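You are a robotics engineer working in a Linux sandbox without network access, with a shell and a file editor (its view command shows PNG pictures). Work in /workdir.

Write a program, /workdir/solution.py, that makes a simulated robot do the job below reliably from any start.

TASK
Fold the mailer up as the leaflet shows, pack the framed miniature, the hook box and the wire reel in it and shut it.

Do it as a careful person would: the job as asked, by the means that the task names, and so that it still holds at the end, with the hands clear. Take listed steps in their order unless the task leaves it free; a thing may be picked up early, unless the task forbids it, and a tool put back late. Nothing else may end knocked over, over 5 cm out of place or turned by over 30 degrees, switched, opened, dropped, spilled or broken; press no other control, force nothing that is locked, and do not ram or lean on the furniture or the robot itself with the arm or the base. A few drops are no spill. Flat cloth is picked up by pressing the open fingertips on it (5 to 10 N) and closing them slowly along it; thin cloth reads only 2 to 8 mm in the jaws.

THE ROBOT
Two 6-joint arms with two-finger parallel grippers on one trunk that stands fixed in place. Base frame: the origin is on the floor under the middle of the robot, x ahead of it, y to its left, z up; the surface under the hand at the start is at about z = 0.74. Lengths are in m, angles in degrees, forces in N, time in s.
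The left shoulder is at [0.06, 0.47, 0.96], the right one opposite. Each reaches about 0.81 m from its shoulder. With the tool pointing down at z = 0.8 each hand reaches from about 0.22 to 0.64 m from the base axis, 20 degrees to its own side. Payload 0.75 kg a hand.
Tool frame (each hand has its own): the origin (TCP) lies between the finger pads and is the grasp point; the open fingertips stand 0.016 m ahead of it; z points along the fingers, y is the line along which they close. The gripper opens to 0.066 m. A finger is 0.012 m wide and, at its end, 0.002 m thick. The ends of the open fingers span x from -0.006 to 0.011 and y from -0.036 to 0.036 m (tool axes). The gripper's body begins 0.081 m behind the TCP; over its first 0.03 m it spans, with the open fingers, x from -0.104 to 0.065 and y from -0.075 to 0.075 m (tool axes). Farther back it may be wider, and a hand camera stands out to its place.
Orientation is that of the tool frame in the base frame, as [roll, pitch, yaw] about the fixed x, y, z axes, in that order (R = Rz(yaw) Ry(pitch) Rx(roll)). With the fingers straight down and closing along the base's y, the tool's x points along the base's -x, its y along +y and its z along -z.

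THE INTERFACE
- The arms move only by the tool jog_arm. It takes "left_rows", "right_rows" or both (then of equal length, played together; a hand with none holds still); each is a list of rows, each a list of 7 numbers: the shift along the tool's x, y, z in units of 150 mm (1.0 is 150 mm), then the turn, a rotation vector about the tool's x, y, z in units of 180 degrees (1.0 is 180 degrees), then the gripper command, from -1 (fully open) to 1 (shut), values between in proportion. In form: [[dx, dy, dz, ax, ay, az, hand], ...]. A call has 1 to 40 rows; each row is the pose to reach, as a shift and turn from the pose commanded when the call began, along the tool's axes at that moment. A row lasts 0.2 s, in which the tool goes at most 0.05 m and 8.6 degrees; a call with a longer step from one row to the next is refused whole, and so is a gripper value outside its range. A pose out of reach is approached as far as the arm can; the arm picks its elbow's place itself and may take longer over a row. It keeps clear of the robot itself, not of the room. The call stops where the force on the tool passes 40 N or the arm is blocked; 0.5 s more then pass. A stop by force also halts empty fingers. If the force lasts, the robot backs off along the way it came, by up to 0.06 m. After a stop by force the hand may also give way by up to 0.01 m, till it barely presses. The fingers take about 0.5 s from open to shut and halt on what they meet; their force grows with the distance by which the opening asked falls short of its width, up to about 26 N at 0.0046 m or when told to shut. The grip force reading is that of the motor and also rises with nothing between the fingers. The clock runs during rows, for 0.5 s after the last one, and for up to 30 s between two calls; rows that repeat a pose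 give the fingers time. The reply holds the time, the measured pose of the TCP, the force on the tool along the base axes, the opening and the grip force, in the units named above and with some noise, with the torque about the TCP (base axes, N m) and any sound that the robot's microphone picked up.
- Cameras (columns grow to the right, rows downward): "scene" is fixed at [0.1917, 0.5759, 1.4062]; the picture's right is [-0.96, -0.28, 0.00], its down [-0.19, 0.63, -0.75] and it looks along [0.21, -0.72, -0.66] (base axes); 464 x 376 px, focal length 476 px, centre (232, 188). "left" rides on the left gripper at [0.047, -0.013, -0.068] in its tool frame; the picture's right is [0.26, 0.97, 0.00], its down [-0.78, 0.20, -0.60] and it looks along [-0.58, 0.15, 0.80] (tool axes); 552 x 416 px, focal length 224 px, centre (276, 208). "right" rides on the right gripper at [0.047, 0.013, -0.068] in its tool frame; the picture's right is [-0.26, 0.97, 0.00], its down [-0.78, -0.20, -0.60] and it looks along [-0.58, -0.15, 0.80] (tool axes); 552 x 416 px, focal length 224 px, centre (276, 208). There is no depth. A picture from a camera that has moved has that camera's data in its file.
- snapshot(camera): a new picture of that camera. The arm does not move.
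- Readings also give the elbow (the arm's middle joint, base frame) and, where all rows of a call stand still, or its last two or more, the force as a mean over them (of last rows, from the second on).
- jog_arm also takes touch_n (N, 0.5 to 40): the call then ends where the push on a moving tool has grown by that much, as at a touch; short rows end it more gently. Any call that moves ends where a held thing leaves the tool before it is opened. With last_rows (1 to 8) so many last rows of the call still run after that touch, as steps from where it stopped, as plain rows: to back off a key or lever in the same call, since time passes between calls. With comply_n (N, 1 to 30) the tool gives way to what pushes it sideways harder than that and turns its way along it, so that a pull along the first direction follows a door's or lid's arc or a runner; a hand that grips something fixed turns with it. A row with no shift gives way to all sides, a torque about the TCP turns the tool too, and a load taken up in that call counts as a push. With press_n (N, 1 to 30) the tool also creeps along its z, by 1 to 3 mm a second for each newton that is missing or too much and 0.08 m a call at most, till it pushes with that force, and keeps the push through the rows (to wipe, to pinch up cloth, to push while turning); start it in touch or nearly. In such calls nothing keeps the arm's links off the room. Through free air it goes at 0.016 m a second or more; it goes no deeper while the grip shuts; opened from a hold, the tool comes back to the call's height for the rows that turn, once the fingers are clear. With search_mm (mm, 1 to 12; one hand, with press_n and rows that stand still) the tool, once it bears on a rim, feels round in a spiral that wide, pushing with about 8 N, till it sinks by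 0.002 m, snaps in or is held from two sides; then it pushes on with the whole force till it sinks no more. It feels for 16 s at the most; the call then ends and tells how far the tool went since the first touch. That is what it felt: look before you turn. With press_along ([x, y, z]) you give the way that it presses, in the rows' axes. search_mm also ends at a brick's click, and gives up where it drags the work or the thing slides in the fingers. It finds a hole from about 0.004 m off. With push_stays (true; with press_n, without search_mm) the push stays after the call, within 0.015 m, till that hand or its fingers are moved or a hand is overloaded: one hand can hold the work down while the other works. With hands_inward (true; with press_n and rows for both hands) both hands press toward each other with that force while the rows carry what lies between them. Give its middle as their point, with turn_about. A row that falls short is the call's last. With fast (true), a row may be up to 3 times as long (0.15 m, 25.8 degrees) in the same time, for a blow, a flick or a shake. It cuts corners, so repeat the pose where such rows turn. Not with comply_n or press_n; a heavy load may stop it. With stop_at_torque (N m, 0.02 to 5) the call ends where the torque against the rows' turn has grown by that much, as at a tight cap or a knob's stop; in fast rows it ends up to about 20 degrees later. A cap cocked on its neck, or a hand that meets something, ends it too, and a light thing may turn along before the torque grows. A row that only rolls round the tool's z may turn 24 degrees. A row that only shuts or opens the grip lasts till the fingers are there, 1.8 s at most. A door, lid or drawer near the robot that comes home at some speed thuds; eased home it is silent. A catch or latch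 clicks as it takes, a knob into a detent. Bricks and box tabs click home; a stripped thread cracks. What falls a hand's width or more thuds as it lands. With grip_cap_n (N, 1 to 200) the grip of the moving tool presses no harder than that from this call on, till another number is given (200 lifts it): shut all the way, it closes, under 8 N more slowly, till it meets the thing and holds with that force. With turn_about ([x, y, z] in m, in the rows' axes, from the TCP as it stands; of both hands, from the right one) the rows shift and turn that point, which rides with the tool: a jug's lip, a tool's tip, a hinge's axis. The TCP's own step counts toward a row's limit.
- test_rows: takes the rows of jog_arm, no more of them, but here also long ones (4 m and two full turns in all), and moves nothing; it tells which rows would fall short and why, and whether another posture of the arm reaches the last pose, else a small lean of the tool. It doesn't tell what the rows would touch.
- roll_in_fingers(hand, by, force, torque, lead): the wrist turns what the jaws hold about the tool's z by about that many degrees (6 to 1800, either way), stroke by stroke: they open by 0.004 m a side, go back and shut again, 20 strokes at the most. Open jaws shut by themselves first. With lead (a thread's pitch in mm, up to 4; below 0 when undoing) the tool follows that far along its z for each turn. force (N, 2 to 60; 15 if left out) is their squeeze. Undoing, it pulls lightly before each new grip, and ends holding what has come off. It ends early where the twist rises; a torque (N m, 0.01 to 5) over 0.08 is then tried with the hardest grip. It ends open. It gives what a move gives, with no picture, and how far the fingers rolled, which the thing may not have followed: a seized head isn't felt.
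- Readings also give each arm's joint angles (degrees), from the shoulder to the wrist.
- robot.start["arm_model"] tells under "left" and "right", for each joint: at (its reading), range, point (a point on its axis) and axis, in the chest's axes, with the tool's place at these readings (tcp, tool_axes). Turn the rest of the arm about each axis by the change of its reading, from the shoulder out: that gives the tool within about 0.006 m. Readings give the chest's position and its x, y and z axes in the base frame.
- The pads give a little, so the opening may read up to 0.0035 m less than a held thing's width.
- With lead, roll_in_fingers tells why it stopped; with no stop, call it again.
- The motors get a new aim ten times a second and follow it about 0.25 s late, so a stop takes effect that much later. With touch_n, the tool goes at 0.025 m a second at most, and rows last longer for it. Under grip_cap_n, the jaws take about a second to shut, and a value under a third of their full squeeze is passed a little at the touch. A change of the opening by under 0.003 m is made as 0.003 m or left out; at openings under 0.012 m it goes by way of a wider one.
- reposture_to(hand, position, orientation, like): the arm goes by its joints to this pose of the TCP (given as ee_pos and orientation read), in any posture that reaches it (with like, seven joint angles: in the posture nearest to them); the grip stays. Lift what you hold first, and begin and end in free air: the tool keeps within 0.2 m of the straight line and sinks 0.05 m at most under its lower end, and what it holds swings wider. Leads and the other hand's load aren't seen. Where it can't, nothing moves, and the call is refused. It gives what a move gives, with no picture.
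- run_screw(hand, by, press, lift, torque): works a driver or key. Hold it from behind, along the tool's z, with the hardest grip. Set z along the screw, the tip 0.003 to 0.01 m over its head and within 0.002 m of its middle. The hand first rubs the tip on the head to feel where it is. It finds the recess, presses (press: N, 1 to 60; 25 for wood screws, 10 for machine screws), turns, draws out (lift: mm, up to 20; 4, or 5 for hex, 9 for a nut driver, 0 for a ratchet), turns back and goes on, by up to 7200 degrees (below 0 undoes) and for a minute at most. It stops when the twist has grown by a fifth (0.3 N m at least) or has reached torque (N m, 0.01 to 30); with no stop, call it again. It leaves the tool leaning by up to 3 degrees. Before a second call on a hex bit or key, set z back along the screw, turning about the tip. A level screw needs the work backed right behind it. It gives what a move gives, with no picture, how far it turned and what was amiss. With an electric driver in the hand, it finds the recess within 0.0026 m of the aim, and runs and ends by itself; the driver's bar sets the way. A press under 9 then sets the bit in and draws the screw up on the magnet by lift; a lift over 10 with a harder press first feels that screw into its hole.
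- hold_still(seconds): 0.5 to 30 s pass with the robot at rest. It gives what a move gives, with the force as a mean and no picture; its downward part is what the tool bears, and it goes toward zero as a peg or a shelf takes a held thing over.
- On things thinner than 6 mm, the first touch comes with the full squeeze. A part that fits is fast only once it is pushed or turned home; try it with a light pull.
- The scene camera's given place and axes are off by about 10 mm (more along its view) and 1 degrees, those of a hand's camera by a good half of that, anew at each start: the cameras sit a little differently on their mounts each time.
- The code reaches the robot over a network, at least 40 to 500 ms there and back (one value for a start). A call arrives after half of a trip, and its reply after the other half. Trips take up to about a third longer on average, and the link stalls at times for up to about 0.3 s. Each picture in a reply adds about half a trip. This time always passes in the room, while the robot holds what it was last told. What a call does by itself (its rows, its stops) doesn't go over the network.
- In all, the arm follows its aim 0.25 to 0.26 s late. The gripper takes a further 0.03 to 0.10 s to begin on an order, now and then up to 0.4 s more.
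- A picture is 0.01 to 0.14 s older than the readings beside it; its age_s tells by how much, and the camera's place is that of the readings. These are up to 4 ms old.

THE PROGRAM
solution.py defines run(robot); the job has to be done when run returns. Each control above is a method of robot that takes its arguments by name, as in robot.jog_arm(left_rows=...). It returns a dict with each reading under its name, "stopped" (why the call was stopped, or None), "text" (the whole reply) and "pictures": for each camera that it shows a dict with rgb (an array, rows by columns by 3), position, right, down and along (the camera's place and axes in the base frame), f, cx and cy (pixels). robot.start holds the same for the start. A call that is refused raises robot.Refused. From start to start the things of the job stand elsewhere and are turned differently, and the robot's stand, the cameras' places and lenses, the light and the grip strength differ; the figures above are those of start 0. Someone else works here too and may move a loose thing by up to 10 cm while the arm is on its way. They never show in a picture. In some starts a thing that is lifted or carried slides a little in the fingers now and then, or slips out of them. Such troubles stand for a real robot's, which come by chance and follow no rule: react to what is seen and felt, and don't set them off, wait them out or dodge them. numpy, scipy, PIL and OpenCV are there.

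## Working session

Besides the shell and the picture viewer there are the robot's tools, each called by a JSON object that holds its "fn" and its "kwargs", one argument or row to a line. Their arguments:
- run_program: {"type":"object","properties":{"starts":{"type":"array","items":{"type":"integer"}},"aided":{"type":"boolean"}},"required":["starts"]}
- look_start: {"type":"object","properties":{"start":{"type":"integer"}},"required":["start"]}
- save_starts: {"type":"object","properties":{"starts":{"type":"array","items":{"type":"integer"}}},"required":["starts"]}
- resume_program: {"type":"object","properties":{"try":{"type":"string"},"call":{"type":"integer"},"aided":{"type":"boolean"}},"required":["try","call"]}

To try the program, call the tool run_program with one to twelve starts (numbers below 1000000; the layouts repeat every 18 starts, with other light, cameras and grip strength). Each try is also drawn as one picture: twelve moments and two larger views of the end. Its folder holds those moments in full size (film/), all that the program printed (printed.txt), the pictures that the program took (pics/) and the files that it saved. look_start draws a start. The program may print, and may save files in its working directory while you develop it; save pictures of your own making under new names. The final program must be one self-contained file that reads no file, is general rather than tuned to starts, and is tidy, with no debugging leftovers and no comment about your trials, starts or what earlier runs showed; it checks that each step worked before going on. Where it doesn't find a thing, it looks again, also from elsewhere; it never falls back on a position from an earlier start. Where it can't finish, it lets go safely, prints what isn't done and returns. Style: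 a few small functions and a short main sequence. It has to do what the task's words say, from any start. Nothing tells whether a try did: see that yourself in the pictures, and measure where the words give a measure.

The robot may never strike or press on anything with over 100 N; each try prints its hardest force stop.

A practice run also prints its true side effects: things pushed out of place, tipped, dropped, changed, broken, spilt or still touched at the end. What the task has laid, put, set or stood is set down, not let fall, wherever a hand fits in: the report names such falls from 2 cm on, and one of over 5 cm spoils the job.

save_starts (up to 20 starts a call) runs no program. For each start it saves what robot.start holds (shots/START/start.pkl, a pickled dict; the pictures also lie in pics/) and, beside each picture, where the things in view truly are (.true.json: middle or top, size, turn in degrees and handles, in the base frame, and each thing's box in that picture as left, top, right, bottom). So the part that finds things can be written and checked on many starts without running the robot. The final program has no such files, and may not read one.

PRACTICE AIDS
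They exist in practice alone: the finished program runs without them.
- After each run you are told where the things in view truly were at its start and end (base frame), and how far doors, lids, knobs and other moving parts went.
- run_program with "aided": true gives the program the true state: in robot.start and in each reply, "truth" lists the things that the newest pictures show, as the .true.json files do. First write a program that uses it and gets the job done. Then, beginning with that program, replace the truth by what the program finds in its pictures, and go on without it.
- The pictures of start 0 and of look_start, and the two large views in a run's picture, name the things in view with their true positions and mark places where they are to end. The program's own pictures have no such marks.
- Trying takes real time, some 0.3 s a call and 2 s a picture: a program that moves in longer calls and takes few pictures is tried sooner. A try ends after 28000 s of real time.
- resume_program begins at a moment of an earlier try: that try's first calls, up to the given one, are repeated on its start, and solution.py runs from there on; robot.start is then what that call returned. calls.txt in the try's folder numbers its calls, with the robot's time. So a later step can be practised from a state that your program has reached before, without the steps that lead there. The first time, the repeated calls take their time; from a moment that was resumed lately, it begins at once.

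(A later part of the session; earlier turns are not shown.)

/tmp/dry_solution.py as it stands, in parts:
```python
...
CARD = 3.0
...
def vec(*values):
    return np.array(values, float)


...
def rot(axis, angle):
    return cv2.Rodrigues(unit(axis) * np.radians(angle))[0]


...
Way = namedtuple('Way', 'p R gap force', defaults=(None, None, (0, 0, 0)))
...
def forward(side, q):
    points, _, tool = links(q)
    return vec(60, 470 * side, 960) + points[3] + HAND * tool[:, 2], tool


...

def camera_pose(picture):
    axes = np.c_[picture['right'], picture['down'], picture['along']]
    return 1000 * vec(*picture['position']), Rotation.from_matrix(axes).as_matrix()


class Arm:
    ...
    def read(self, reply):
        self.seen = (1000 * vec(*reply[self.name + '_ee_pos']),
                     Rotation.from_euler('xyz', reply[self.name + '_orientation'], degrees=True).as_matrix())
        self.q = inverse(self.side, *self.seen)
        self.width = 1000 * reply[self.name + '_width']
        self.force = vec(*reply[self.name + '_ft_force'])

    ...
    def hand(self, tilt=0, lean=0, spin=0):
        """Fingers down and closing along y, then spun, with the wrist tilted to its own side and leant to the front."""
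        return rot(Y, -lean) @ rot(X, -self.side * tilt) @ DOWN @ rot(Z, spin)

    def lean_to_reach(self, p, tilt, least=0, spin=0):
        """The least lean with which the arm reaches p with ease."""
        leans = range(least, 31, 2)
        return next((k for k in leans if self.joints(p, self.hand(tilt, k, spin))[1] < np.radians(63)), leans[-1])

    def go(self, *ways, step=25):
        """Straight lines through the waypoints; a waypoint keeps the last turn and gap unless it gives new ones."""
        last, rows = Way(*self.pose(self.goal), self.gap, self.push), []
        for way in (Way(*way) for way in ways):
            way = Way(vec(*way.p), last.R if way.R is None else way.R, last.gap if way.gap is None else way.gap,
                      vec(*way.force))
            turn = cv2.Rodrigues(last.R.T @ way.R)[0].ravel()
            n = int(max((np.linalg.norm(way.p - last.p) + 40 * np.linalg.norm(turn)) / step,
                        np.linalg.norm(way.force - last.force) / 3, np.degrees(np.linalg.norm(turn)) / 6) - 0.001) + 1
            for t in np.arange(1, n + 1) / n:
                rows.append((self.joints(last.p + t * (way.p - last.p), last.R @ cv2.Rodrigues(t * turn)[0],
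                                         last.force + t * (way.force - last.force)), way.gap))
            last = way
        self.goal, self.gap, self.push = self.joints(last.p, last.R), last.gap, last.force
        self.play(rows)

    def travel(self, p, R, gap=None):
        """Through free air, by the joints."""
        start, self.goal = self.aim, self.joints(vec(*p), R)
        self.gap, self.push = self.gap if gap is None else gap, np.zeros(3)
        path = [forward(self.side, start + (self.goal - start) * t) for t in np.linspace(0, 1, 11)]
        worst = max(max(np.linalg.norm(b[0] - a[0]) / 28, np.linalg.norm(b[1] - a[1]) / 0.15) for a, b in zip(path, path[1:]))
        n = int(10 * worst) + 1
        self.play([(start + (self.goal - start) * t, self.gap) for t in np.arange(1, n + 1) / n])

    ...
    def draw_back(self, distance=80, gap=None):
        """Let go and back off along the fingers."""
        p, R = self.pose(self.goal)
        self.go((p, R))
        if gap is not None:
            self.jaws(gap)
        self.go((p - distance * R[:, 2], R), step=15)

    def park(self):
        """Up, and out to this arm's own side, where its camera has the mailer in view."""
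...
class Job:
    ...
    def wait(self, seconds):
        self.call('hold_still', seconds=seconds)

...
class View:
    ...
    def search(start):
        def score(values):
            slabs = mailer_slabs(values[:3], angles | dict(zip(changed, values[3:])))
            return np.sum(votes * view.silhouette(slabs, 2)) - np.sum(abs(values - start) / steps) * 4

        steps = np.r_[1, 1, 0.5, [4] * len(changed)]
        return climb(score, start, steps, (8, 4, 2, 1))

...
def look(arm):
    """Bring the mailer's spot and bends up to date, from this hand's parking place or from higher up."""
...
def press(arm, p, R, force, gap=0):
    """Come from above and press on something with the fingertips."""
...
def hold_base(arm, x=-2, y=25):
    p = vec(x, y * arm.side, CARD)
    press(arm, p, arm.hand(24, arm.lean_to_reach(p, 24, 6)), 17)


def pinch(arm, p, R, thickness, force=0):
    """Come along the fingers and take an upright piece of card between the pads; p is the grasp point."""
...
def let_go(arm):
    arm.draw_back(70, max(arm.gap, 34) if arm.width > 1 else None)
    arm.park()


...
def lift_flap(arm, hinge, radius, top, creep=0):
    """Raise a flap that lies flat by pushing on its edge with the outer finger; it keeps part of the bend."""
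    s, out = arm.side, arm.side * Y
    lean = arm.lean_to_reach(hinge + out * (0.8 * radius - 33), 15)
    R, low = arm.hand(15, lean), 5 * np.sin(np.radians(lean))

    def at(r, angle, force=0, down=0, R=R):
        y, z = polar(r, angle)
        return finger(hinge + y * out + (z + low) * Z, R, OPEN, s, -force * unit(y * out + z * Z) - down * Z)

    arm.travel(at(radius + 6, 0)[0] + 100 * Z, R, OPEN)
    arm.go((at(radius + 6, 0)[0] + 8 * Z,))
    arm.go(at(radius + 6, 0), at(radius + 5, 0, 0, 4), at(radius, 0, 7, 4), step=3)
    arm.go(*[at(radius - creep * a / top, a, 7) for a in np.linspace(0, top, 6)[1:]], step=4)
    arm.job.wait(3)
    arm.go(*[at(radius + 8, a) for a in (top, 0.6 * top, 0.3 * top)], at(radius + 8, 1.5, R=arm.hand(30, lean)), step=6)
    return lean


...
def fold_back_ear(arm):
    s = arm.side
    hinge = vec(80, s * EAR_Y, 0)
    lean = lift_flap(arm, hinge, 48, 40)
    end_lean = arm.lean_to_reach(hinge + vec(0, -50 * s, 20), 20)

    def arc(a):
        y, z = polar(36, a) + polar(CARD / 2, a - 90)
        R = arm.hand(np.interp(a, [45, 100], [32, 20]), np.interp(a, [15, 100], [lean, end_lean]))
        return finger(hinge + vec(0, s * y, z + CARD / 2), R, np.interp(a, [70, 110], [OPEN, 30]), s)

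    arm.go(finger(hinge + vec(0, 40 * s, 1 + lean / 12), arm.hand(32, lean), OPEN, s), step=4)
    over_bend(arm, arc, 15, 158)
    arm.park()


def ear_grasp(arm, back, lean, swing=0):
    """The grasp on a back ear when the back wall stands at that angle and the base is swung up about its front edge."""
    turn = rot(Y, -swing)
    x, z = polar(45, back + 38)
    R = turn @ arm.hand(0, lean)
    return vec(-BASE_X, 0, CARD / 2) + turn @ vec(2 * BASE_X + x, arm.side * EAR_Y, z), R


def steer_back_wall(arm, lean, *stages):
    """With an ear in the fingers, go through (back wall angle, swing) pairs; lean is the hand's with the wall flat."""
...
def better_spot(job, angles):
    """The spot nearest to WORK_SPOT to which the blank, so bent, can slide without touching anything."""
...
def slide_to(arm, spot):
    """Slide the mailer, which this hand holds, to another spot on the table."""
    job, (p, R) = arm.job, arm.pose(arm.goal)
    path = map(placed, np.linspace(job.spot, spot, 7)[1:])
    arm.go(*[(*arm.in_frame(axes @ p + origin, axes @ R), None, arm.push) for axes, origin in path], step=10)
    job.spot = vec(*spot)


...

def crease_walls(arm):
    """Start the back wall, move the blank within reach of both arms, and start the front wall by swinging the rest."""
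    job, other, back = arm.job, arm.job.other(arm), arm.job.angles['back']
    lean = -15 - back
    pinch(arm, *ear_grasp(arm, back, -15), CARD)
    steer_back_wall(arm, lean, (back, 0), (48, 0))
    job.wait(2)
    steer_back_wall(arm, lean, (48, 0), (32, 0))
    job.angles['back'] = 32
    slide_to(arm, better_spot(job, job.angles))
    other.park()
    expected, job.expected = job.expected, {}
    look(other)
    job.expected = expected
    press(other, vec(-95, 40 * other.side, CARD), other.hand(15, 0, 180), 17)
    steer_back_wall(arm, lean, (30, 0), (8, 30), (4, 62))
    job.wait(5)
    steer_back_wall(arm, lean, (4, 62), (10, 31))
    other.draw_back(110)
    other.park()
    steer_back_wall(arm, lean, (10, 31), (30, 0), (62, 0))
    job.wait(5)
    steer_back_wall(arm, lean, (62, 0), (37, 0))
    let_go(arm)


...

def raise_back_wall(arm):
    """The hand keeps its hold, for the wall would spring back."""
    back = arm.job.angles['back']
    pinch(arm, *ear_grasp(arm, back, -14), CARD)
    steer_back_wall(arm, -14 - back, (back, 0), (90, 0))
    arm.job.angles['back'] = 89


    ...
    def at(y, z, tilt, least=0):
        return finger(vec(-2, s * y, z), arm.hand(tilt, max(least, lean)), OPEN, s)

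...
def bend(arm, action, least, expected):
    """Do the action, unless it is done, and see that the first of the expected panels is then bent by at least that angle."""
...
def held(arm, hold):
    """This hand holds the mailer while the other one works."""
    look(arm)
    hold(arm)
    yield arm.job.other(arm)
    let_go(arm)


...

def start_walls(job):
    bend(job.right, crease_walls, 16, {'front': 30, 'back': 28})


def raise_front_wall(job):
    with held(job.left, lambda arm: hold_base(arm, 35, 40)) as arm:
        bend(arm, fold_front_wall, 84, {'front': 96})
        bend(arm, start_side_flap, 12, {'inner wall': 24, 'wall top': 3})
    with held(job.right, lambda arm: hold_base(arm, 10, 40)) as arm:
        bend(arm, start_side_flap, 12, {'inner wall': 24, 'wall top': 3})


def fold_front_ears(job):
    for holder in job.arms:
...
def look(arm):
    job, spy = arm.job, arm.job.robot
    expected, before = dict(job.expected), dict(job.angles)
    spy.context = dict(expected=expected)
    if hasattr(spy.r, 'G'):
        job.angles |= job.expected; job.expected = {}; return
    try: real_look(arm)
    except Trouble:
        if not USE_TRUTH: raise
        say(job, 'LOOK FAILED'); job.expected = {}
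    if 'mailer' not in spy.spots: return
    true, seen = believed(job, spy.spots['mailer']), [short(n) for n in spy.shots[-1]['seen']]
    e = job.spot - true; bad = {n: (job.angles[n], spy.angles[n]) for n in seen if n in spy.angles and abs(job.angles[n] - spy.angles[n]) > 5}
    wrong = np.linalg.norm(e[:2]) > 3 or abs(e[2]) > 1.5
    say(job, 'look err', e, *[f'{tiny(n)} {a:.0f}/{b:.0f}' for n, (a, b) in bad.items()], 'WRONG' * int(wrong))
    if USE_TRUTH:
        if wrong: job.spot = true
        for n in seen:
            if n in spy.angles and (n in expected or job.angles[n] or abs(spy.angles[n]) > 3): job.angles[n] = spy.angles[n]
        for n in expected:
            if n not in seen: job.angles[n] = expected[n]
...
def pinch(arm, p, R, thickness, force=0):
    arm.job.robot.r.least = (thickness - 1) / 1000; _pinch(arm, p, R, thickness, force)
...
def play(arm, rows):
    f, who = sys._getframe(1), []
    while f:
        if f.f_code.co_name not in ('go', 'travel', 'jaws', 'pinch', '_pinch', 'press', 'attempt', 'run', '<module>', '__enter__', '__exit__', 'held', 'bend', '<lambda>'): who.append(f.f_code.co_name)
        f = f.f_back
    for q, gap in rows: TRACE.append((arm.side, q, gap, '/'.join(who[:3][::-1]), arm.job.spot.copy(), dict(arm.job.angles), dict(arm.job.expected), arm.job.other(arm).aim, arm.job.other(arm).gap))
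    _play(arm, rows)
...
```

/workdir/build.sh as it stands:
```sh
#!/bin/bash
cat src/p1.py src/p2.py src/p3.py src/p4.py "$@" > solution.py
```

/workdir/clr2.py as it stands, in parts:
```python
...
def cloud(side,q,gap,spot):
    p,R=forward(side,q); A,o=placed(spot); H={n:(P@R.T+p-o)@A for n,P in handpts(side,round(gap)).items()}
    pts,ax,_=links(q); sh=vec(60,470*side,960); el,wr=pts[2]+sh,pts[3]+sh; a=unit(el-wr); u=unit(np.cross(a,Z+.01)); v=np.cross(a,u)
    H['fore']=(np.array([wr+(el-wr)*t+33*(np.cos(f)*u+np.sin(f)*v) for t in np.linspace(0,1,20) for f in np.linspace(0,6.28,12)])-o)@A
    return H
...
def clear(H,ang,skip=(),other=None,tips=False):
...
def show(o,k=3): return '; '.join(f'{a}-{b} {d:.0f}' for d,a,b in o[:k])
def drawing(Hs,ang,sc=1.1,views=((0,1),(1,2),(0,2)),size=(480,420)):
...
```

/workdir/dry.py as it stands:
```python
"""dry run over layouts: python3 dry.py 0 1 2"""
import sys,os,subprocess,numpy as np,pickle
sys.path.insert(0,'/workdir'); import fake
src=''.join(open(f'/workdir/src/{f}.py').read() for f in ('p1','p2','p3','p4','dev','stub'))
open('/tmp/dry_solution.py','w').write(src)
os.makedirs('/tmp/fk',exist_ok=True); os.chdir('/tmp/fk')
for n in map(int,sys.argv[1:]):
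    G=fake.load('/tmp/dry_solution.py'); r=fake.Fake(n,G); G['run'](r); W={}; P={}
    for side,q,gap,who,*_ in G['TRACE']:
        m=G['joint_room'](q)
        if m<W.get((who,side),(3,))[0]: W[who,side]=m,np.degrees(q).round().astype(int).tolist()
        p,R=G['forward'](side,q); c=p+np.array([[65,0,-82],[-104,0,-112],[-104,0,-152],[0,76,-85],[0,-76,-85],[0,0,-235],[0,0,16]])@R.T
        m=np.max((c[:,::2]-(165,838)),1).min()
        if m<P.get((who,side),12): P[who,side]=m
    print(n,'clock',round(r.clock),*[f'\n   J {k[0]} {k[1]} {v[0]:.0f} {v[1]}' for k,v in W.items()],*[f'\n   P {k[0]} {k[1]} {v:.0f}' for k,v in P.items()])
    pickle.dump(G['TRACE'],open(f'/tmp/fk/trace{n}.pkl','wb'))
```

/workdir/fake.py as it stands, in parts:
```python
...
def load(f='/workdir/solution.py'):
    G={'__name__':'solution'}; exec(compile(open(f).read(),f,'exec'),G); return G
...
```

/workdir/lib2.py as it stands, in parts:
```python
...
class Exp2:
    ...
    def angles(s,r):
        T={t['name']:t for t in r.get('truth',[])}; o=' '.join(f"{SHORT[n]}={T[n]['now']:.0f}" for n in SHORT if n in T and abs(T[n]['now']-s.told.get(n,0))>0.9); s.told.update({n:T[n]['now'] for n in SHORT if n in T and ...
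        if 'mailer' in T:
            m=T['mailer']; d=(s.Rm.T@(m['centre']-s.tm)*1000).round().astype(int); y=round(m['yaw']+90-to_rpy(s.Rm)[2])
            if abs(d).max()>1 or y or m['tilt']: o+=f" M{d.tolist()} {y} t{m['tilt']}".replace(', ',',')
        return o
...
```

View /workdir/runs/053_start15/film.png

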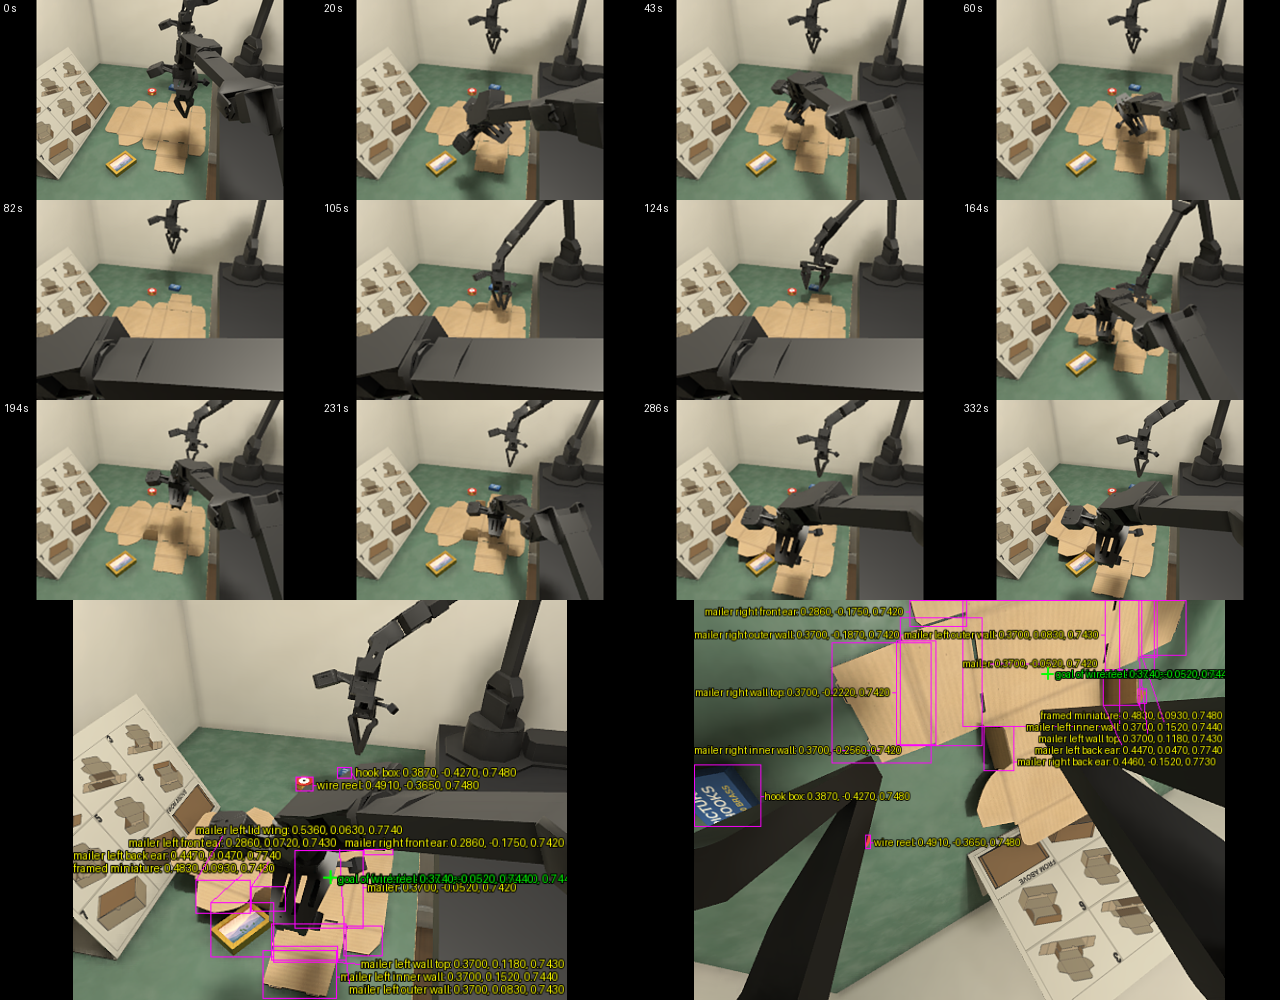

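```bash
cd /workdir; cat > ed.py <<'E'
"""tiny edit helper"""
def sub(f,*pairs):
    f=f'/workdir/src/{f}.py'; s=open(f).read()
    for a,b in zip(pairs[::2],pairs[1::2]):
        assert s.count(a)==1,(s.count(a),a); s=s.replace(a,b)
    open(f,'w').write(s)
def redef(f,name,text):
    """replace a top-level function"""
    import re
    f=f'/workdir/src/{f}.py'; s=open(f).read(); m=re.search(r'^def '+name+r'\(.*?(?=^\S|\Z)(?<=\n)',s+'\n\n',re.S|re.M)
    i=s.index(f'def {name}('); m=re.search(r'\n\n\n(?=\S)',s[i:]); j=i+m.start() if m else len(s.rstrip('\n'))
    s=s[:i]+text.strip('\n')+s[j:] if text else s[:i]+s[j+3:]
    open(f,'w').write(s)
E
python3 - <<'E'
from ed import *
sub('dev',"hasattr(spy.r, 'G')","type(spy.r).__name__ == 'Fake'")
sub('p1',"""def camera_pose(picture):""","""def fractions(n, ease):
    \"\"\"Shares of a way in n steps; easing out keeps the soft joints from swinging past its end.\"\"\"
    return np.r_[1:n, n - vec(0.45, 0.15, 0) if ease else n] / n


def camera_pose(picture):""",
"""        for way in (Way(*way) for way in ways):
""","""        for count, way in enumerate((Way(*way) for way in ways), 1):
""",
"for t in np.arange(1, n + 1) / n:","for t in fractions(n, count == len(ways) and np.linalg.norm(way.p - last.p) > 9 * n):",
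"self.gap) for t in np.arange(1, n + 1) / n])","self.gap) for t in fractions(n, True)])")
sub('p3',"arm.go(at(radius + 6, 0), at(radius + 5, 0, 0, 4), at(radius, 0, 7, 4), step=3)",
"arm.go(at(radius + 5, 0), at(radius + 5, 0, 0, 3), at(radius + 3, 0, 1, 1.5), at(radius, 0, 4, 1), at(radius, 0.5, 7), step=3)",
"at(radius + 8, 1.5, R=arm.hand(30, lean))","at(radius + 8, 4, R=arm.hand(30, lean))",
"vec(0, 40 * s, 1 + lean / 12)","vec(0, 40 * s, 3 + lean / 12)")
redef('p3','crease_walls','''
def take_back_ear(arm):
    """Gives the lean that the hand would have with the back wall flat."""
    back = arm.job.angles['back']
    lean = arm.lean_to_reach(ear_grasp(arm, back, 0)[0], 0, -14)
    pinch(arm, *ear_grasp(arm, back, lean), CARD)
    return lean - back


def start_back_wall(arm):
    lean = take_back_ear(arm)
    steer_back_wall(arm, lean, (arm.job.angles['back'], 0), (62, 0))
    arm.job.wait(5)
    steer_back_wall(arm, lean, (62, 0), (35, 0))
    let_go(arm)


def start_front_wall(arm):
    """The front wall lies too near the robot to be lifted: it is held down, and the rest is swung up instead."""
    other, back = arm.job.other(arm), arm.job.angles['back']
    lean = take_back_ear(arm)
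    press(other, vec(-95, 40 * other.side, CARD), other.hand(15, 0, 90 * other.side), 15)
    steer_back_wall(arm, lean, (back, 0), (back - 6, 62))
    arm.job.wait(5)
    steer_back_wall(arm, lean, (back - 6, 62), (back, 31))
    other.draw_back(110)
    other.park()
    steer_back_wall(arm, lean, (back, 31), (back, 0))
    let_go(arm)
''')
redef('p3','raise_back_wall','''
def raise_back_wall(arm):
    """The hand keeps its hold, for the wall would spring back."""
    steer_back_wall(arm, take_back_ear(arm), (arm.job.angles['back'], 0), (90, 0))
    arm.job.angles['back'] = 89
''')
redef('p4','start_walls','''
def start_walls(job):
    right = job.right
    with held(job.left, hold_base):
        bend(right, start_back_wall, 20, {'back': 30})
    look(right)
    if not job.angles['front'] > 16:
        take_back_ear(right)
        slide_to(right, better_spot(job, job.angles))
        let_go(right)
    look(job.left)
    bend(right, start_front_wall, 16, {'front': 30})
''')
sub('stub',"if f.f_code.co_name not in ('go',","if f.f_code.co_name not in ('take_back_ear', 'go',")
E
python3 dry.py 0 12 5; python3 clr2.py 0 start_walls start_front; cat > t9.py <<'E'
src=open('clr2.py').read().split("if __name__")[0]; exec(src)
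T=pickle.load(open(f'/tmp/fk/trace0.pkl','rb'))
I=[t for t in T if 'start_front_wall/steer' in t[3]]
side,q,gap,who,spot,ang,exp,oq,og=max(I,key=lambda t:forward(t[0],t[1])[0][2])
_pf=panel_frames
def panel_frames(a):
    c=vec(-54,0,1.5); S=rot(Y,-62); return {n:(S@R,c+S@(t-c)) for n,(R,t) in _pf(a).items()}
ang=ang|{'front':62,'back':24}; H=cloud(side,q,gap,spot); O=cloud(-side,oq,og,spot)
print(show(clear(H,ang,other=O,skip=('right back ear',)),4),'|',show(clear(O,ang,skip=('front',)),4))
cv2.imwrite('v/a.png',drawing([H,O],ang))
E
python3 t9.py
```

```text
0 clock 979
12 clock 978
5 clock 978
('start_walls/start_back_wall', -1) f+-right back ear 0; f--right back ear 0
('start_walls/start_back_wall/steer_back_wall', -1) f+-right back ear 0; f--right back ear 1; rail-other rail 14
('start_walls/let_go/draw_back', 1) f+-base 4
('start_walls', -1) f+-right back ear 0; f--right back ear 0
('start_walls/slide_to', -1) f--right back ear 0
('start_walls/start_front_wall', -1) f+-right back ear 0; f--right back ear 0
('start_walls/start_front_wall/steer_back_wall', -1) f+-right back ear 0; f--right back ear 0; rail-other brk 3
('start_walls/start_front_wall/steer_back_wall', -1) f+-right back ear 0; f--right back ear 0
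rail-other brk 3; f+-back 25; f--back 25; brk-tuck 27 | rail-base 4; rail-left back ear 7; rail-back 14; rail-left outer wall 19
```

View /workdir/v/a.png

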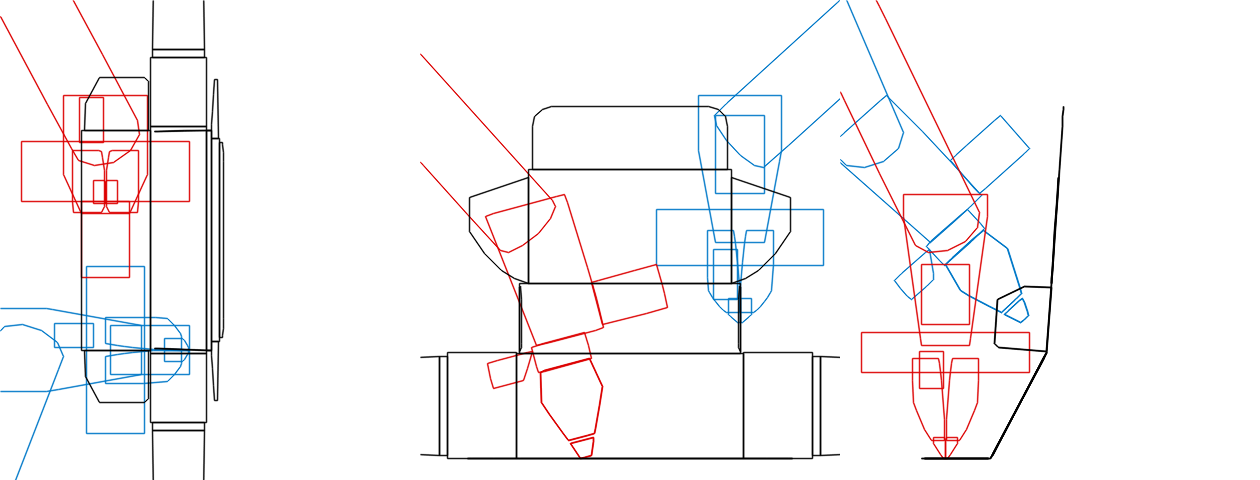

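```bash
cd /workdir; python3 - <<'E'
from ed import *
sub('p3',"vec(-95, 40 * other.side, CARD), other.hand(15, 0, 90 * other.side), 15)","vec(-95, 45 * other.side, CARD), other.hand(15, 3, -90 * other.side), 16)")
sub('p4',"with held(job.left, hold_base):\n        bend(right, start_back_wall","with held(job.left, lambda arm: hold_base(arm, 10, 45)):\n        bend(right, start_back_wall")
E
python3 dry.py 0 12 5 15; python3 t9.py; ./build.sh src/dev.py
```

```text
0 clock 980
12 clock 978
5 clock 978
15 clock 984
f+-back 25; f--back 25; brk-tuck 27; f+-lid 27 | rail-left back ear 0; rail-base 9; rail-left outer wall 13; rail-back 19
```

{"fn": "run_program", "kwargs": {
  "starts": [0,6,15,12],
  "aided": true
}}

```text
start 0: the program ran to its end; ended at 280 s after 174 calls; force stops 0; side effects: none; picture: runs/054_start0/film.png
truly, at the start (base frame, m): mailer middle [0.347, -0.091, 0.741], turned -91.0 degrees; framed miniature middle [0.506, 0.205, 0.748], turned 32.0 degrees; mailer inside top [0.351, -0.091, 0.743], turned -91.0 degrees; hook box middle [0.554, -0.313, 0.748], turned -148.0 degrees; wire reel middle [0.465, -0.297, 0.748], turned 95.0 degrees; mailer left outer wall middle [0.35, 0.044, 0.741], turned to -0.0 degrees (shut 90.0, open 0.0); mailer left wall top middle [0.35, 0.079, 0.741], turned to 0.0 degrees (shut 90.0, open 0.0); mailer left inner wall middle [0.351, 0.113, 0.741], turned to 0.0 degrees (shut 90.0, open 0.0); mailer left back ear middle [0.433, 0.031, 0.741], turned to 0.0 degrees (shut 90.0, open 0.0); mailer right back ear middle [0.428, -0.216, 0.741], turned to 0.0 degrees (shut 90.0, open 0.0); mailer left front ear middle [0.265, 0.035, 0.741], turned to -0.0 degrees (shut 90.0, open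 0.0); mailer right wall top middle [0.343, -0.261, 0.741], turned to 0.0 degrees (shut 90.0, open 0.0); mailer right inner wall middle [0.342, -0.295, 0.741], turned to 0.0 degrees (shut 90.0, open 0.0); mailer right outer wall middle [0.343, -0.226, 0.741], turned to -0.0 degrees (shut 90.0, open 0.0); mailer right lid wing middle [0.514, -0.21, 0.741], turned to 0.0 degrees (shut 90.0, open 0.0); mailer back wall middle [0.432, -0.093, 0.741], turned to -0.0 degrees (shut 90.0, open 0.0)
truly, at the end (base frame, m): mailer middle [0.349, -0.094, 0.741], turned -94.0 degrees; framed miniature middle [0.506, 0.205, 0.748], turned 32.0 degrees; mailer inside top [0.353, -0.094, 0.743], turned -94.0 degrees; hook box middle [0.554, -0.313, 0.748], turned -148.0 degrees; wire reel middle [0.465, -0.297, 0.748], turned 95.0 degrees; mailer right inner wall middle [0.334, -0.297, 0.742], turned to -0.0 degrees (shut 90.0, open 0.0); mailer left inner wall middle [0.365, 0.11, 0.742], turned to -0.0 degrees (shut 90.0, open 0.0); mailer left wall top middle [0.362, 0.076, 0.742], turned to -0.0 degrees (shut 90.0, open 0.0); mailer right wall top middle [0.337, -0.263, 0.742], turned to -0.0 degrees (shut 90.0, open 0.0); mailer left outer wall middle [0.36, 0.041, 0.742], turned to 0.0 degrees (shut 90.0, open 0.0); mailer right outer wall middle [0.339, -0.228, 0.742], turned to 0.1 degrees (shut 90.0, open 0.0); mailer left front ear middle [0.275, 0.036, 0.742], turned to 0.0 degrees (shut 90.0, open 0.0); mailer right front ear middle [0.256, -0.211, 0.742], turned to 0.0 degrees (shut 90.0, open 0.0); mailer left back ear middle [0.443, 0.023, 0.743], turned to 3.8 degrees (shut 90.0, open 0.0); mailer right back ear middle [0.424, -0.224, 0.742], turned to 0.0 degrees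 (shut 90.0, open 0.0); mailer front wall middle [0.264, -0.087, 0.742], turned to 0.1 degrees (shut 90.0, open 0.0)
truly, parts that move: mailer left outer wall turns from 90 (shut) to 0 (open) degrees: -0 at the start, -0 to 0.1 on the way, 0 at the end; mailer left wall top turns from 90 (shut) to 0 (open) degrees: 0 at the start, 0 to 0 on the way, -0 at the end; mailer left inner wall turns from 90 (shut) to 0 (open) degrees: 0 at the start, 0 to 0 on the way, -0 at the end; mailer left back ear turns from 90 (shut) to 0 (open) degrees: 0 at the start, 0 to 5.8 on the way, 3.8 at the end; mailer right back ear turns from 90 (shut) to 0 (open) degrees: 0 at the start, 0 to 0 on the way, 0 at the end; mailer left front ear turns from 90 (shut) to 0 (open) degrees: -0 at the start, -0 to -0 on the way, 0 at the end; mailer right wall top turns from 90 (shut) to 0 (open) degrees: 0 at the start, 0 to 0 on the way, -0 at the end; mailer right inner wall turns from 90 (shut) to 0 (open) degrees: 0 at the start, 0 to 0 on the way, -0 at the end
2 TROUBLE the left back ear panel is not bent far enough
2 TROUBLE the left back ear panel is not bent far enough

start 6: the program ran to its end; ended at 681 s after 345 calls; force stops 1, the hardest at 40 N; side effects: none; picture: runs/054_start6/film.png
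truly, at the start (base frame, m): mailer middle [0.343, -0.057, 0.741], turned -118.0 degrees; framed miniature middle [0.51, 0.313, 0.748], turned 76.0 degrees; mailer inside top [0.347, -0.059, 0.743], turned -118.0 degrees; hook box middle [0.515, -0.392, 0.748], turned 169.0 degrees; wire reel middle [0.599, -0.282, 0.748], turned -99.0 degrees; mailer left front ear middle [0.328, 0.092, 0.741], turned to -0.0 degrees (shut 90.0, open 0.0); mailer left outer wall middle [0.408, 0.062, 0.741], turned to -0.0 degrees (shut 90.0, open 0.0); mailer left wall top middle [0.424, 0.092, 0.741], turned to 0.0 degrees (shut 90.0, open 0.0); mailer front wall middle [0.268, -0.016, 0.741], turned to -0.0 degrees (shut 90.0, open 0.0); mailer left inner wall middle [0.441, 0.122, 0.741], turned to 0.0 degrees (shut 90.0, open 0.0); mailer left back ear middle [0.476, 0.012, 0.741], turned to 0.0 degrees (shut 90.0, open 0.0); mailer back wall middle [0.419, -0.098, 0.741], turned to -0.0 degrees (shut 90.0, open 0.0); mailer right lid wing middle [0.437, -0.239, 0.741], turned to 0.0 degrees (shut 90.0, open 0.0); mailer right back ear middle [0.358, -0.206, 0.741], turned to 0.0 degrees (shut 90.0, open 0.0); mailer left lid wing middle [0.547, -0.037, 0.741], turned to 0.0 degrees (shut 90.0, open 0.0); mailer right front ear middle [0.21, -0.126, 0.741], turned to -0.0 degrees (shut 90.0, open 0.0)
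truly, at the end (base frame, m): mailer middle [0.4, -0.02, 0.758], turned -84.0 degrees; framed miniature middle [0.51, 0.313, 0.748], turned 76.0 degrees; mailer inside top [0.404, -0.019, 0.758], turned -84.0 degrees; hook box middle [0.515, -0.392, 0.748], turned 169.0 degrees; wire reel middle [0.599, -0.282, 0.748], turned -99.0 degrees; mailer right front ear middle [0.362, -0.147, 0.804], turned to -15.4 degrees (shut 90.0, open 0.0); mailer left front ear middle [0.326, 0.09, 0.806], turned to -42.7 degrees (shut 90.0, open 0.0); mailer left inner wall middle [0.381, 0.182, 0.769], turned to 14.6 degrees (shut 90.0, open 0.0); mailer right inner wall middle [0.423, -0.222, 0.759], turned to 0.4 degrees (shut 90.0, open 0.0); mailer right wall top middle [0.419, -0.188, 0.758], turned to 1.0 degrees (shut 90.0, open 0.0); mailer left wall top middle [0.381, 0.149, 0.759], turned to 4.4 degrees (shut 90.0, open 0.0); mailer right outer wall middle [0.415, -0.154, 0.758], turned to 0.3 degrees (shut 90.0, open 0.0); mailer left outer wall middle [0.385, 0.115, 0.758], turned to 0.7 degrees (shut 90.0, open 0.0); mailer right back ear middle [0.488, -0.11, 0.77], turned to 89.3 degrees (shut 90.0, open 0.0); mailer left back ear middle [0.466, 0.09, 0.77], turned to 85.6 degrees (shut 90.0, open 0.0); mailer front wall middle [0.355, -0.024, 0.804], turned to 85.2 degrees (shut 90.0, open 0.0)
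truly, parts that move: mailer left front ear turns from 90 (shut) to 0 (open) degrees: -0 at the start, -76.9 to 0.9 on the way, -42.7 at the end; mailer left outer wall turns from 90 (shut) to 0 (open) degrees: -0 at the start, -0.1 to 0.9 on the way, 0.7 at the end; mailer left wall top turns from 90 (shut) to 0 (open) degrees: 0 at the start, 0 to 18.2 on the way, 4.4 at the end; mailer front wall turns from 90 (shut) to 0 (open) degrees: -0 at the start, -0 to 160.7 on the way, 85.2 at the end; mailer left inner wall turns from 90 (shut) to 0 (open) degrees: 0 at the start, 0 to 36.1 on the way, 14.6 at the end; mailer left back ear turns from 90 (shut) to 0 (open) degrees: 0 at the start, 0 to 155.5 on the way, 85.6 at the end; mailer back wall turns from 90 (shut) to 0 (open) degrees: -0 at the start, -0 to 61.8 on the way, 25.9 at the end; mailer right lid wing turns from 90 (shut) to 0 (open) degrees: 0 at the start, 0 to 0 on the way, -0 at the end
4 TROUBLE the right arm was stopped: stopped in row 23 (left hand): the force on the tool passed its limit at 40 N (the readings are from after the stop); the commanded pose is now the measured one
5 TROUBLE the right front ear panel is not bent far enough
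5 TROUBLE no card between the fingers

start 15: the program ran to its end; ended at 354 s after 208 calls; force stops 0; side effects: none; picture: runs/054_start15/film.png
truly, at the start (base frame, m): mailer middle [0.335, -0.147, 0.741], turned -87.0 degrees; framed miniature middle [0.483, 0.092, 0.748], turned -121.0 degrees; mailer inside top [0.339, -0.147, 0.743], turned -87.0 degrees; hook box middle [0.387, -0.427, 0.748], turned 168.0 degrees; wire reel middle [0.491, -0.365, 0.748], turned -72.0 degrees; mailer left outer wall middle [0.329, -0.012, 0.741], turned to -0.0 degrees (shut 90.0, open 0.0); mailer left wall top middle [0.327, 0.022, 0.741], turned to 0.0 degrees (shut 90.0, open 0.0); mailer left front ear middle [0.245, -0.028, 0.741], turned to -0.0 degrees (shut 90.0, open 0.0); mailer left inner wall middle [0.325, 0.057, 0.741], turned to 0.0 degrees (shut 90.0, open 0.0); mailer right wall top middle [0.343, -0.317, 0.741], turned to 0.0 degrees (shut 90.0, open 0.0); mailer left back ear middle [0.413, -0.02, 0.741], turned to 0.0 degrees (shut 90.0, open 0.0); mailer right inner wall middle [0.345, -0.351, 0.741], turned to 0.0 degrees (shut 90.0, open 0.0); mailer right outer wall middle [0.341, -0.282, 0.741], turned to -0.0 degrees (shut 90.0, open 0.0); mailer right front ear middle [0.257, -0.275, 0.741], turned to -0.0 degrees (shut 90.0, open 0.0); mailer front wall middle [0.25, -0.151, 0.741], turned to 0.0 degrees (shut 90.0, open 0.0); mailer right back ear middle [0.425, -0.267, 0.741], turned to 0.0 degrees (shut 90.0, open 0.0)
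truly, at the end (base frame, m): mailer middle [0.337, -0.14, 0.741], turned -87.0 degrees; framed miniature middle [0.483, 0.092, 0.748], turned -121.0 degrees; mailer inside top [0.341, -0.139, 0.743], turned -87.0 degrees; hook box middle [0.387, -0.427, 0.748], turned 168.0 degrees; wire reel middle [0.491, -0.365, 0.748], turned -72.0 degrees; mailer left inner wall middle [0.325, 0.064, 0.742], turned to -0.0 degrees (shut 90.0, open 0.0); mailer right inner wall middle [0.349, -0.343, 0.742], turned to -0.0 degrees (shut 90.0, open 0.0); mailer left wall top middle [0.327, 0.03, 0.742], turned to -0.0 degrees (shut 90.0, open 0.0); mailer right wall top middle [0.347, -0.309, 0.742], turned to -0.0 degrees (shut 90.0, open 0.0); mailer left outer wall middle [0.329, -0.005, 0.742], turned to 0.1 degrees (shut 90.0, open 0.0); mailer right outer wall middle [0.345, -0.274, 0.742], turned to 0.0 degrees (shut 90.0, open 0.0); mailer left front ear middle [0.246, -0.021, 0.742], turned to 0.0 degrees (shut 90.0, open 0.0); mailer right front ear middle [0.261, -0.268, 0.742], turned to 0.0 degrees (shut 90.0, open 0.0); mailer left back ear middle [0.415, -0.036, 0.765], turned to 91.6 degrees (shut 90.0, open 0.0); mailer right back ear middle [0.429, -0.258, 0.742], turned to 0.0 degrees (shut 90.0, open 0.0); mailer front wall middle [0.252, -0.145, 0.742], turned to 0.2 degrees (shut 90.0, open 0.0)
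truly, parts that move: mailer left outer wall turns from 90 (shut) to 0 (open) degrees: -0 at the start, -0 to 0.2 on the way, 0.1 at the end; mailer left wall top turns from 90 (shut) to 0 (open) degrees: 0 at the start, 0 to 0 on the way, -0 at the end; mailer left front ear turns from 90 (shut) to 0 (open) degrees: -0 at the start, -0 to -0 on the way, 0 at the end; mailer left inner wall turns from 90 (shut) to 0 (open) degrees: 0 at the start, 0 to 0 on the way, -0 at the end; mailer right wall top turns from 90 (shut) to 0 (open) degrees: 0 at the start, 0 to 0 on the way, -0 at the end; mailer left back ear turns from 90 (shut) to 0 (open) degrees: 0 at the start, 0 to 155.3 on the way, 91.6 at the end; mailer right inner wall turns from 90 (shut) to 0 (open) degrees: 0 at the start, 0 to 0 on the way, -0 at the end; mailer right outer wall turns from 90 (shut) to 0 (open) degrees: -0 at the start, -0 to -0 on the way, 0 at the end
2 TROUBLE the right back ear panel is not bent far enough
2 TROUBLE the right back ear panel is not bent far enough

start 12: the program ran to its end; ended at 353 s after 199 calls; force stops 0; side effects: none; picture: runs/054_start12/film.png
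truly, at the start (base frame, m): mailer middle [0.364, 0.034, 0.741], turned -95.0 degrees; framed miniature middle [0.494, 0.285, 0.748], turned -132.0 degrees; mailer inside top [0.368, 0.033, 0.743], turned -95.0 degrees; hook box middle [0.426, -0.427, 0.748], turned 130.0 degrees; wire reel middle [0.395, -0.274, 0.748], turned -78.0 degrees; mailer left outer wall middle [0.376, 0.168, 0.741], turned to -0.0 degrees (shut 90.0, open 0.0); mailer left front ear middle [0.292, 0.165, 0.741], turned to -0.0 degrees (shut 90.0, open 0.0); mailer front wall middle [0.279, 0.042, 0.741], turned to 0.0 degrees (shut 90.0, open 0.0); mailer left wall top middle [0.38, 0.203, 0.741], turned to 0.0 degrees (shut 90.0, open 0.0); mailer right inner wall middle [0.345, -0.17, 0.741], turned to 0.0 degrees (shut 90.0, open 0.0); mailer left back ear middle [0.459, 0.149, 0.741], turned to 0.0 degrees (shut 90.0, open 0.0); mailer back wall middle [0.449, 0.026, 0.741], turned to -0.0 degrees (shut 90.0, open 0.0); mailer left inner wall middle [0.383, 0.237, 0.741], turned to 0.0 degrees (shut 90.0, open 0.0); mailer right wall top middle [0.348, -0.135, 0.741], turned to 0.0 degrees (shut 90.0, open 0.0); mailer right back ear middle [0.436, -0.097, 0.741], turned to 0.0 degrees (shut 90.0, open 0.0); mailer right outer wall middle [0.351, -0.101, 0.741], turned to -0.0 degrees (shut 90.0, open 0.0)
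truly, at the end (base frame, m): mailer middle [0.367, 0.034, 0.741], turned -94.0 degrees; framed miniature middle [0.494, 0.285, 0.748], turned -132.0 degrees; mailer inside top [0.371, 0.034, 0.743], turned -94.0 degrees; hook box middle [0.426, -0.427, 0.748], turned 130.0 degrees; wire reel middle [0.395, -0.274, 0.748], turned -78.0 degrees; mailer right inner wall middle [0.353, -0.169, 0.742], turned to -0.0 degrees (shut 90.0, open 0.0); mailer left inner wall middle [0.381, 0.238, 0.742], turned to -0.0 degrees (shut 90.0, open 0.0); mailer right wall top middle [0.355, -0.135, 0.742], turned to -0.0 degrees (shut 90.0, open 0.0); mailer left wall top middle [0.379, 0.204, 0.742], turned to -0.0 degrees (shut 90.0, open 0.0); mailer right outer wall middle [0.358, -0.1, 0.742], turned to 0.0 degrees (shut 90.0, open 0.0); mailer left outer wall middle [0.376, 0.169, 0.742], turned to 0.4 degrees (shut 90.0, open 0.0); mailer right front ear middle [0.275, -0.083, 0.742], turned to 0.0 degrees (shut 90.0, open 0.0); mailer left front ear middle [0.292, 0.164, 0.742], turned to 0.0 degrees (shut 90.0, open 0.0); mailer left back ear middle [0.458, 0.128, 0.765], turned to 90.8 degrees (shut 90.0, open 0.0); mailer right back ear middle [0.442, -0.095, 0.743], turned to 4.2 degrees (shut 90.0, open 0.0); mailer front wall middle [0.282, 0.04, 0.742], turned to 0.2 degrees (shut 90.0, open 0.0)
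truly, parts that move: mailer left outer wall turns from 90 (shut) to 0 (open) degrees: -0 at the start, -0 to 0.4 on the way, 0.4 at the end; mailer left front ear turns from 90 (shut) to 0 (open) degrees: -0 at the start, -0 to -0 on the way, 0 at the end; mailer front wall turns from 90 (shut) to 0 (open) degrees: 0 at the start, 0 to 0.2 on the way, 0.2 at the end; mailer left wall top turns from 90 (shut) to 0 (open) degrees: 0 at the start, 0 to 0 on the way, -0 at the end; mailer right inner wall turns from 90 (shut) to 0 (open) degrees: 0 at the start, 0 to 0 on the way, -0 at the end; mailer left back ear turns from 90 (shut) to 0 (open) degrees: 0 at the start, 0 to 154.4 on the way, 90.8 at the end; mailer back wall turns from 90 (shut) to 0 (open) degrees: -0 at the start, -0 to -0 on the way, 0 at the end; mailer left inner wall turns from 90 (shut) to 0 (open) degrees: 0 at the start, 0 to 0 on the way, -0 at the end
2 TROUBLE the left back ear panel is not bent far enough
2 TROUBLE the right back ear panel is not bent far enough
```

```bash
cd /workdir; for n in 0 15 12; do echo == $n; sed -n '/===== 2/,$p' runs/054_start$n/log.txt | grep -E "lift_flap/go|^#|fold_back_ear/go|hold_base/press/go.*F" | grep -v "press/go.*,[0-9]\] w0" | cut -c1-150; done
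```

```text
== 0
# ===== 2 fold the back ears
# look err [0.1 0.2 0.1] 
119 t170 hold_base/press/go R[-5,-24,2] e[-3,1,-1] F[2,2,19] w0 
# look err [-0.9  0.1 -0.3] 
123 t175 fold_back_ear/lift_flap/go L[80,124,14] e[0,2,-2] F[0,1,2] w66 
124 t178 fold_back_ear/lift_flap/go L[83,117,10] e[3,1,1] F[-1,8,-3] w66 
125 t180 fold_back_ear/lift_flap/go L[69,96,33] e[-11,-9,-6] F[-4,5,1] w66 
127 t187 fold_back_ear/lift_flap/go L[81,128,21] e[1,1,0] F[5,-4,-3] w66 
128 t188 bend/fold_back_ear/go L[82,111,21] e[2,-1,1] F[-6,4,3] w66 
# look err [-0.  -0.3 -0.1] 
# TROUBLE the left back ear panel is not bent far enough
# look err [ 0.4 -0.1  0.2] 
149 t229 hold_base/press/go R[-4,-26,2] e[-2,-1,-1] F[1,2,15] w0 
# look err [ 0.  -0.4 -0.1] 
153 t234 fold_back_ear/lift_flap/go L[79,126,13] e[-1,4,-4] F[-2,2,2] w66 
154 t237 fold_back_ear/lift_flap/go L[84,115,14] e[4,-1,5] F[-2,9,-2] w66 Lbe=6 M[5,-3,-1,1,0]
155 t239 fold_back_ear/lift_flap/go L[69,95,35] e[-11,-10,-5] F[-5,6,1] w66 Lbe=3
157 t246 fold_back_ear/lift_flap/go L[83,130,19] e[3,2,-2] F[5,-4,-2] w66 
158 t247 bend/fold_back_ear/go L[82,118,18] e[2,6,-3] F[-7,10,5] w66 Lbe=0
# look err [-0.2 -0.2 -0.2] 
# TROUBLE the left back ear panel is not bent far enough
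== 15
# ===== 2 fold the back ears
# look err [-0.2 -0.2  0.1] 
119 t170 hold_base/press/go R[-3,-24,4] e[-1,1,2] F[-1,2,19] w0 
# look err [ 0.6  1.2 -0.1] 
123 t175 fold_back_ear/lift_flap/go L[78,122,16] e[-2,0,-1] F[0,-1,2] w66 
124 t178 fold_back_ear/lift_flap/go L[81,115,9] e[1,-1,0] F[3,5,-3] w66 
125 t180 fold_back_ear/lift_flap/go L[81,110,32] e[1,5,-8] F[-5,11,2] w66 Lbe=27 M[6,-3,-1,1,0]
127 t187 fold_back_ear/lift_flap/go L[81,129,20] e[1,2,-1] F[5,-6,-3] w66 
128 t188 bend/fold_back_ear/go L[83,116,19] e[3,4,-2] F[-4,8,4] w66 
# look err [0.3 0.9 0.4] 
# look err [0.5 0.8 0.4] 
144 t224 hold_base/press/go L[-2,23,3] e[0,-2,0] F[4,-7,18] w0 
# look err [ 0.1 -0.3  0.5] 
148 t230 fold_back_ear/lift_flap/go R[78,-121,17] e[-2,1,0] F[0,0,2] w66 
149 t232 fold_back_ear/lift_flap/go R[81,-117,11] e[1,-1,2] F[0,-7,-2] w66 
150 t235 fold_back_ear/lift_flap/go R[75,-97,37] e[-5,8,-2] F[0,1,-3] w66 M[6,1,0,1,0]
152 t242 fold_back_ear/lift_flap/go R[78,-128,19] e[-2,-1,-2] F[0,1,1] w66 
153 t243 bend/fold_back_ear/go R[81,-114,22] e[1,-2,1] F[-2,0,1] w66 
# look err [0.2 0.3 0.1] 
# TROUBLE the right back ear panel is not bent far enough
# look err [ 0.1 -0.3  0.1] 
174 t285 hold_base/press/go R[-3,-24,4] e[-1,1,1] F[2,2,19] w0 M[7,1,0,1,0]
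# look err [ 0.6  1.2 -0.1] 
183 t302 hold_base/press/go L[-2,23,3] e[0,-2,0] F[4,-11,16] w0 
# look err [-0.6 -0.5  0.2] 
187 t307 fold_back_ear/lift_flap/go R[79,-122,17] e[-1,0,0] F[1,1,2] w66 
188 t310 fold_back_ear/lift_flap/go R[80,-117,11] e[0,-1,3] F[-1,-7,-2] w66 M[6,1,0,1,0]
189 t312 fold_back_ear/lift_flap/go R[74,-98,38] e[-6,7,-1] F[-1,-1,-3] w66 
191 t319 fold_back_ear/lift_flap/go R[79,-127,19] e[-1,0,-2] F[1,0,2] w66 
192 t320 bend/fold_back_ear/go R[82,-119,19] e[2,-7,-2] F[-3,-6,3] w66 
# look err [-0.1 -0.1  0.9] 
# TROUBLE the right back ear panel is not bent far enough
== 12
# ===== 2 fold the back ears
# look err [0.3 0.3 0. ] 
119 t183 hold_base/press/go R[-2,-23,3] e[0,2,0] F[2,4,17] w0 
# look err [-0.2  1.5 -0.3] 
123 t188 fold_back_ear/lift_flap/go L[78,122,15] e[-2,-1,-1] F[0,0,1] w66 
124 t191 fold_back_ear/lift_flap/go L[80,116,10] e[0,0,1] F[-2,6,-2] w66 Lbe=2
125 t194 fold_back_ear/lift_flap/go L[71,94,37] e[-9,-11,-2] F[-1,1,-2] w66 Lbe=0
127 t200 fold_back_ear/lift_flap/go L[79,130,18] e[-1,3,-3] F[2,0,0] w66 
128 t202 bend/fold_back_ear/go L[80,113,20] e[0,1,0] F[-5,2,2] w66 
# look err [-0.5  1.6  0.3] 
# TROUBLE the left back ear panel is not bent far enough
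# look err [0.3 0.1 0.6] 
149 t244 hold_base/press/go R[-2,-24,3] e[0,1,0] F[2,4,17] w0 
# look err [-0.   1.   0.2] 
153 t250 fold_back_ear/lift_flap/go L[79,121,15] e[-1,-1,-1] F[2,0,2] w66 
154 t252 fold_back_ear/lift_flap/go L[79,117,9] e[-1,0,0] F[-1,6,-2] w66 
155 t255 fold_back_ear/lift_flap/go L[80,108,37] e[0,3,-3] F[1,5,-1] w66 Lbe=34
157 t262 fold_back_ear/lift_flap/go L[80,130,19] e[0,3,-2] F[1,-1,1] w66 Lbe=15
158 t263 bend/fold_back_ear/go L[80,112,20] e[0,0,0] F[-4,1,1] w66 
# look err [-0.1  0.6 -0.1] 
# look err [-0.1  0.6 -0. ] 
174 t300 hold_base/press/go L[-4,24,3] e[-2,-1,0] F[3,-1,20] w0 M[4,-2,0,1,0]
# look err [-0.2  0.5  0.3] 
178 t305 fold_back_ear/lift_flap/go R[80,-122,16] e[0,0,-1] F[1,1,2] w66 
179 t308 fold_back_ear/lift_flap/go R[82,-116,11] e[2,0,2] F[-1,-9,-2] w66 Rbe=2 M[3,1,0,1,0]
180 t310 fold_back_ear/lift_flap/go R[70,-96,37] e[-10,8,-2] F[-1,-1,-2] w66 
182 t317 fold_back_ear/lift_flap/go R[81,-128,19] e[1,-1,-2] F[4,4,-4] w66 
183 t319 bend/fold_back_ear/go R[81,-118,18] e[1,-6,-2] F[-6,-11,6] w66 
# look err [-0.4  0.2  0.6] 
# TROUBLE the right back ear panel is not bent far enough
```

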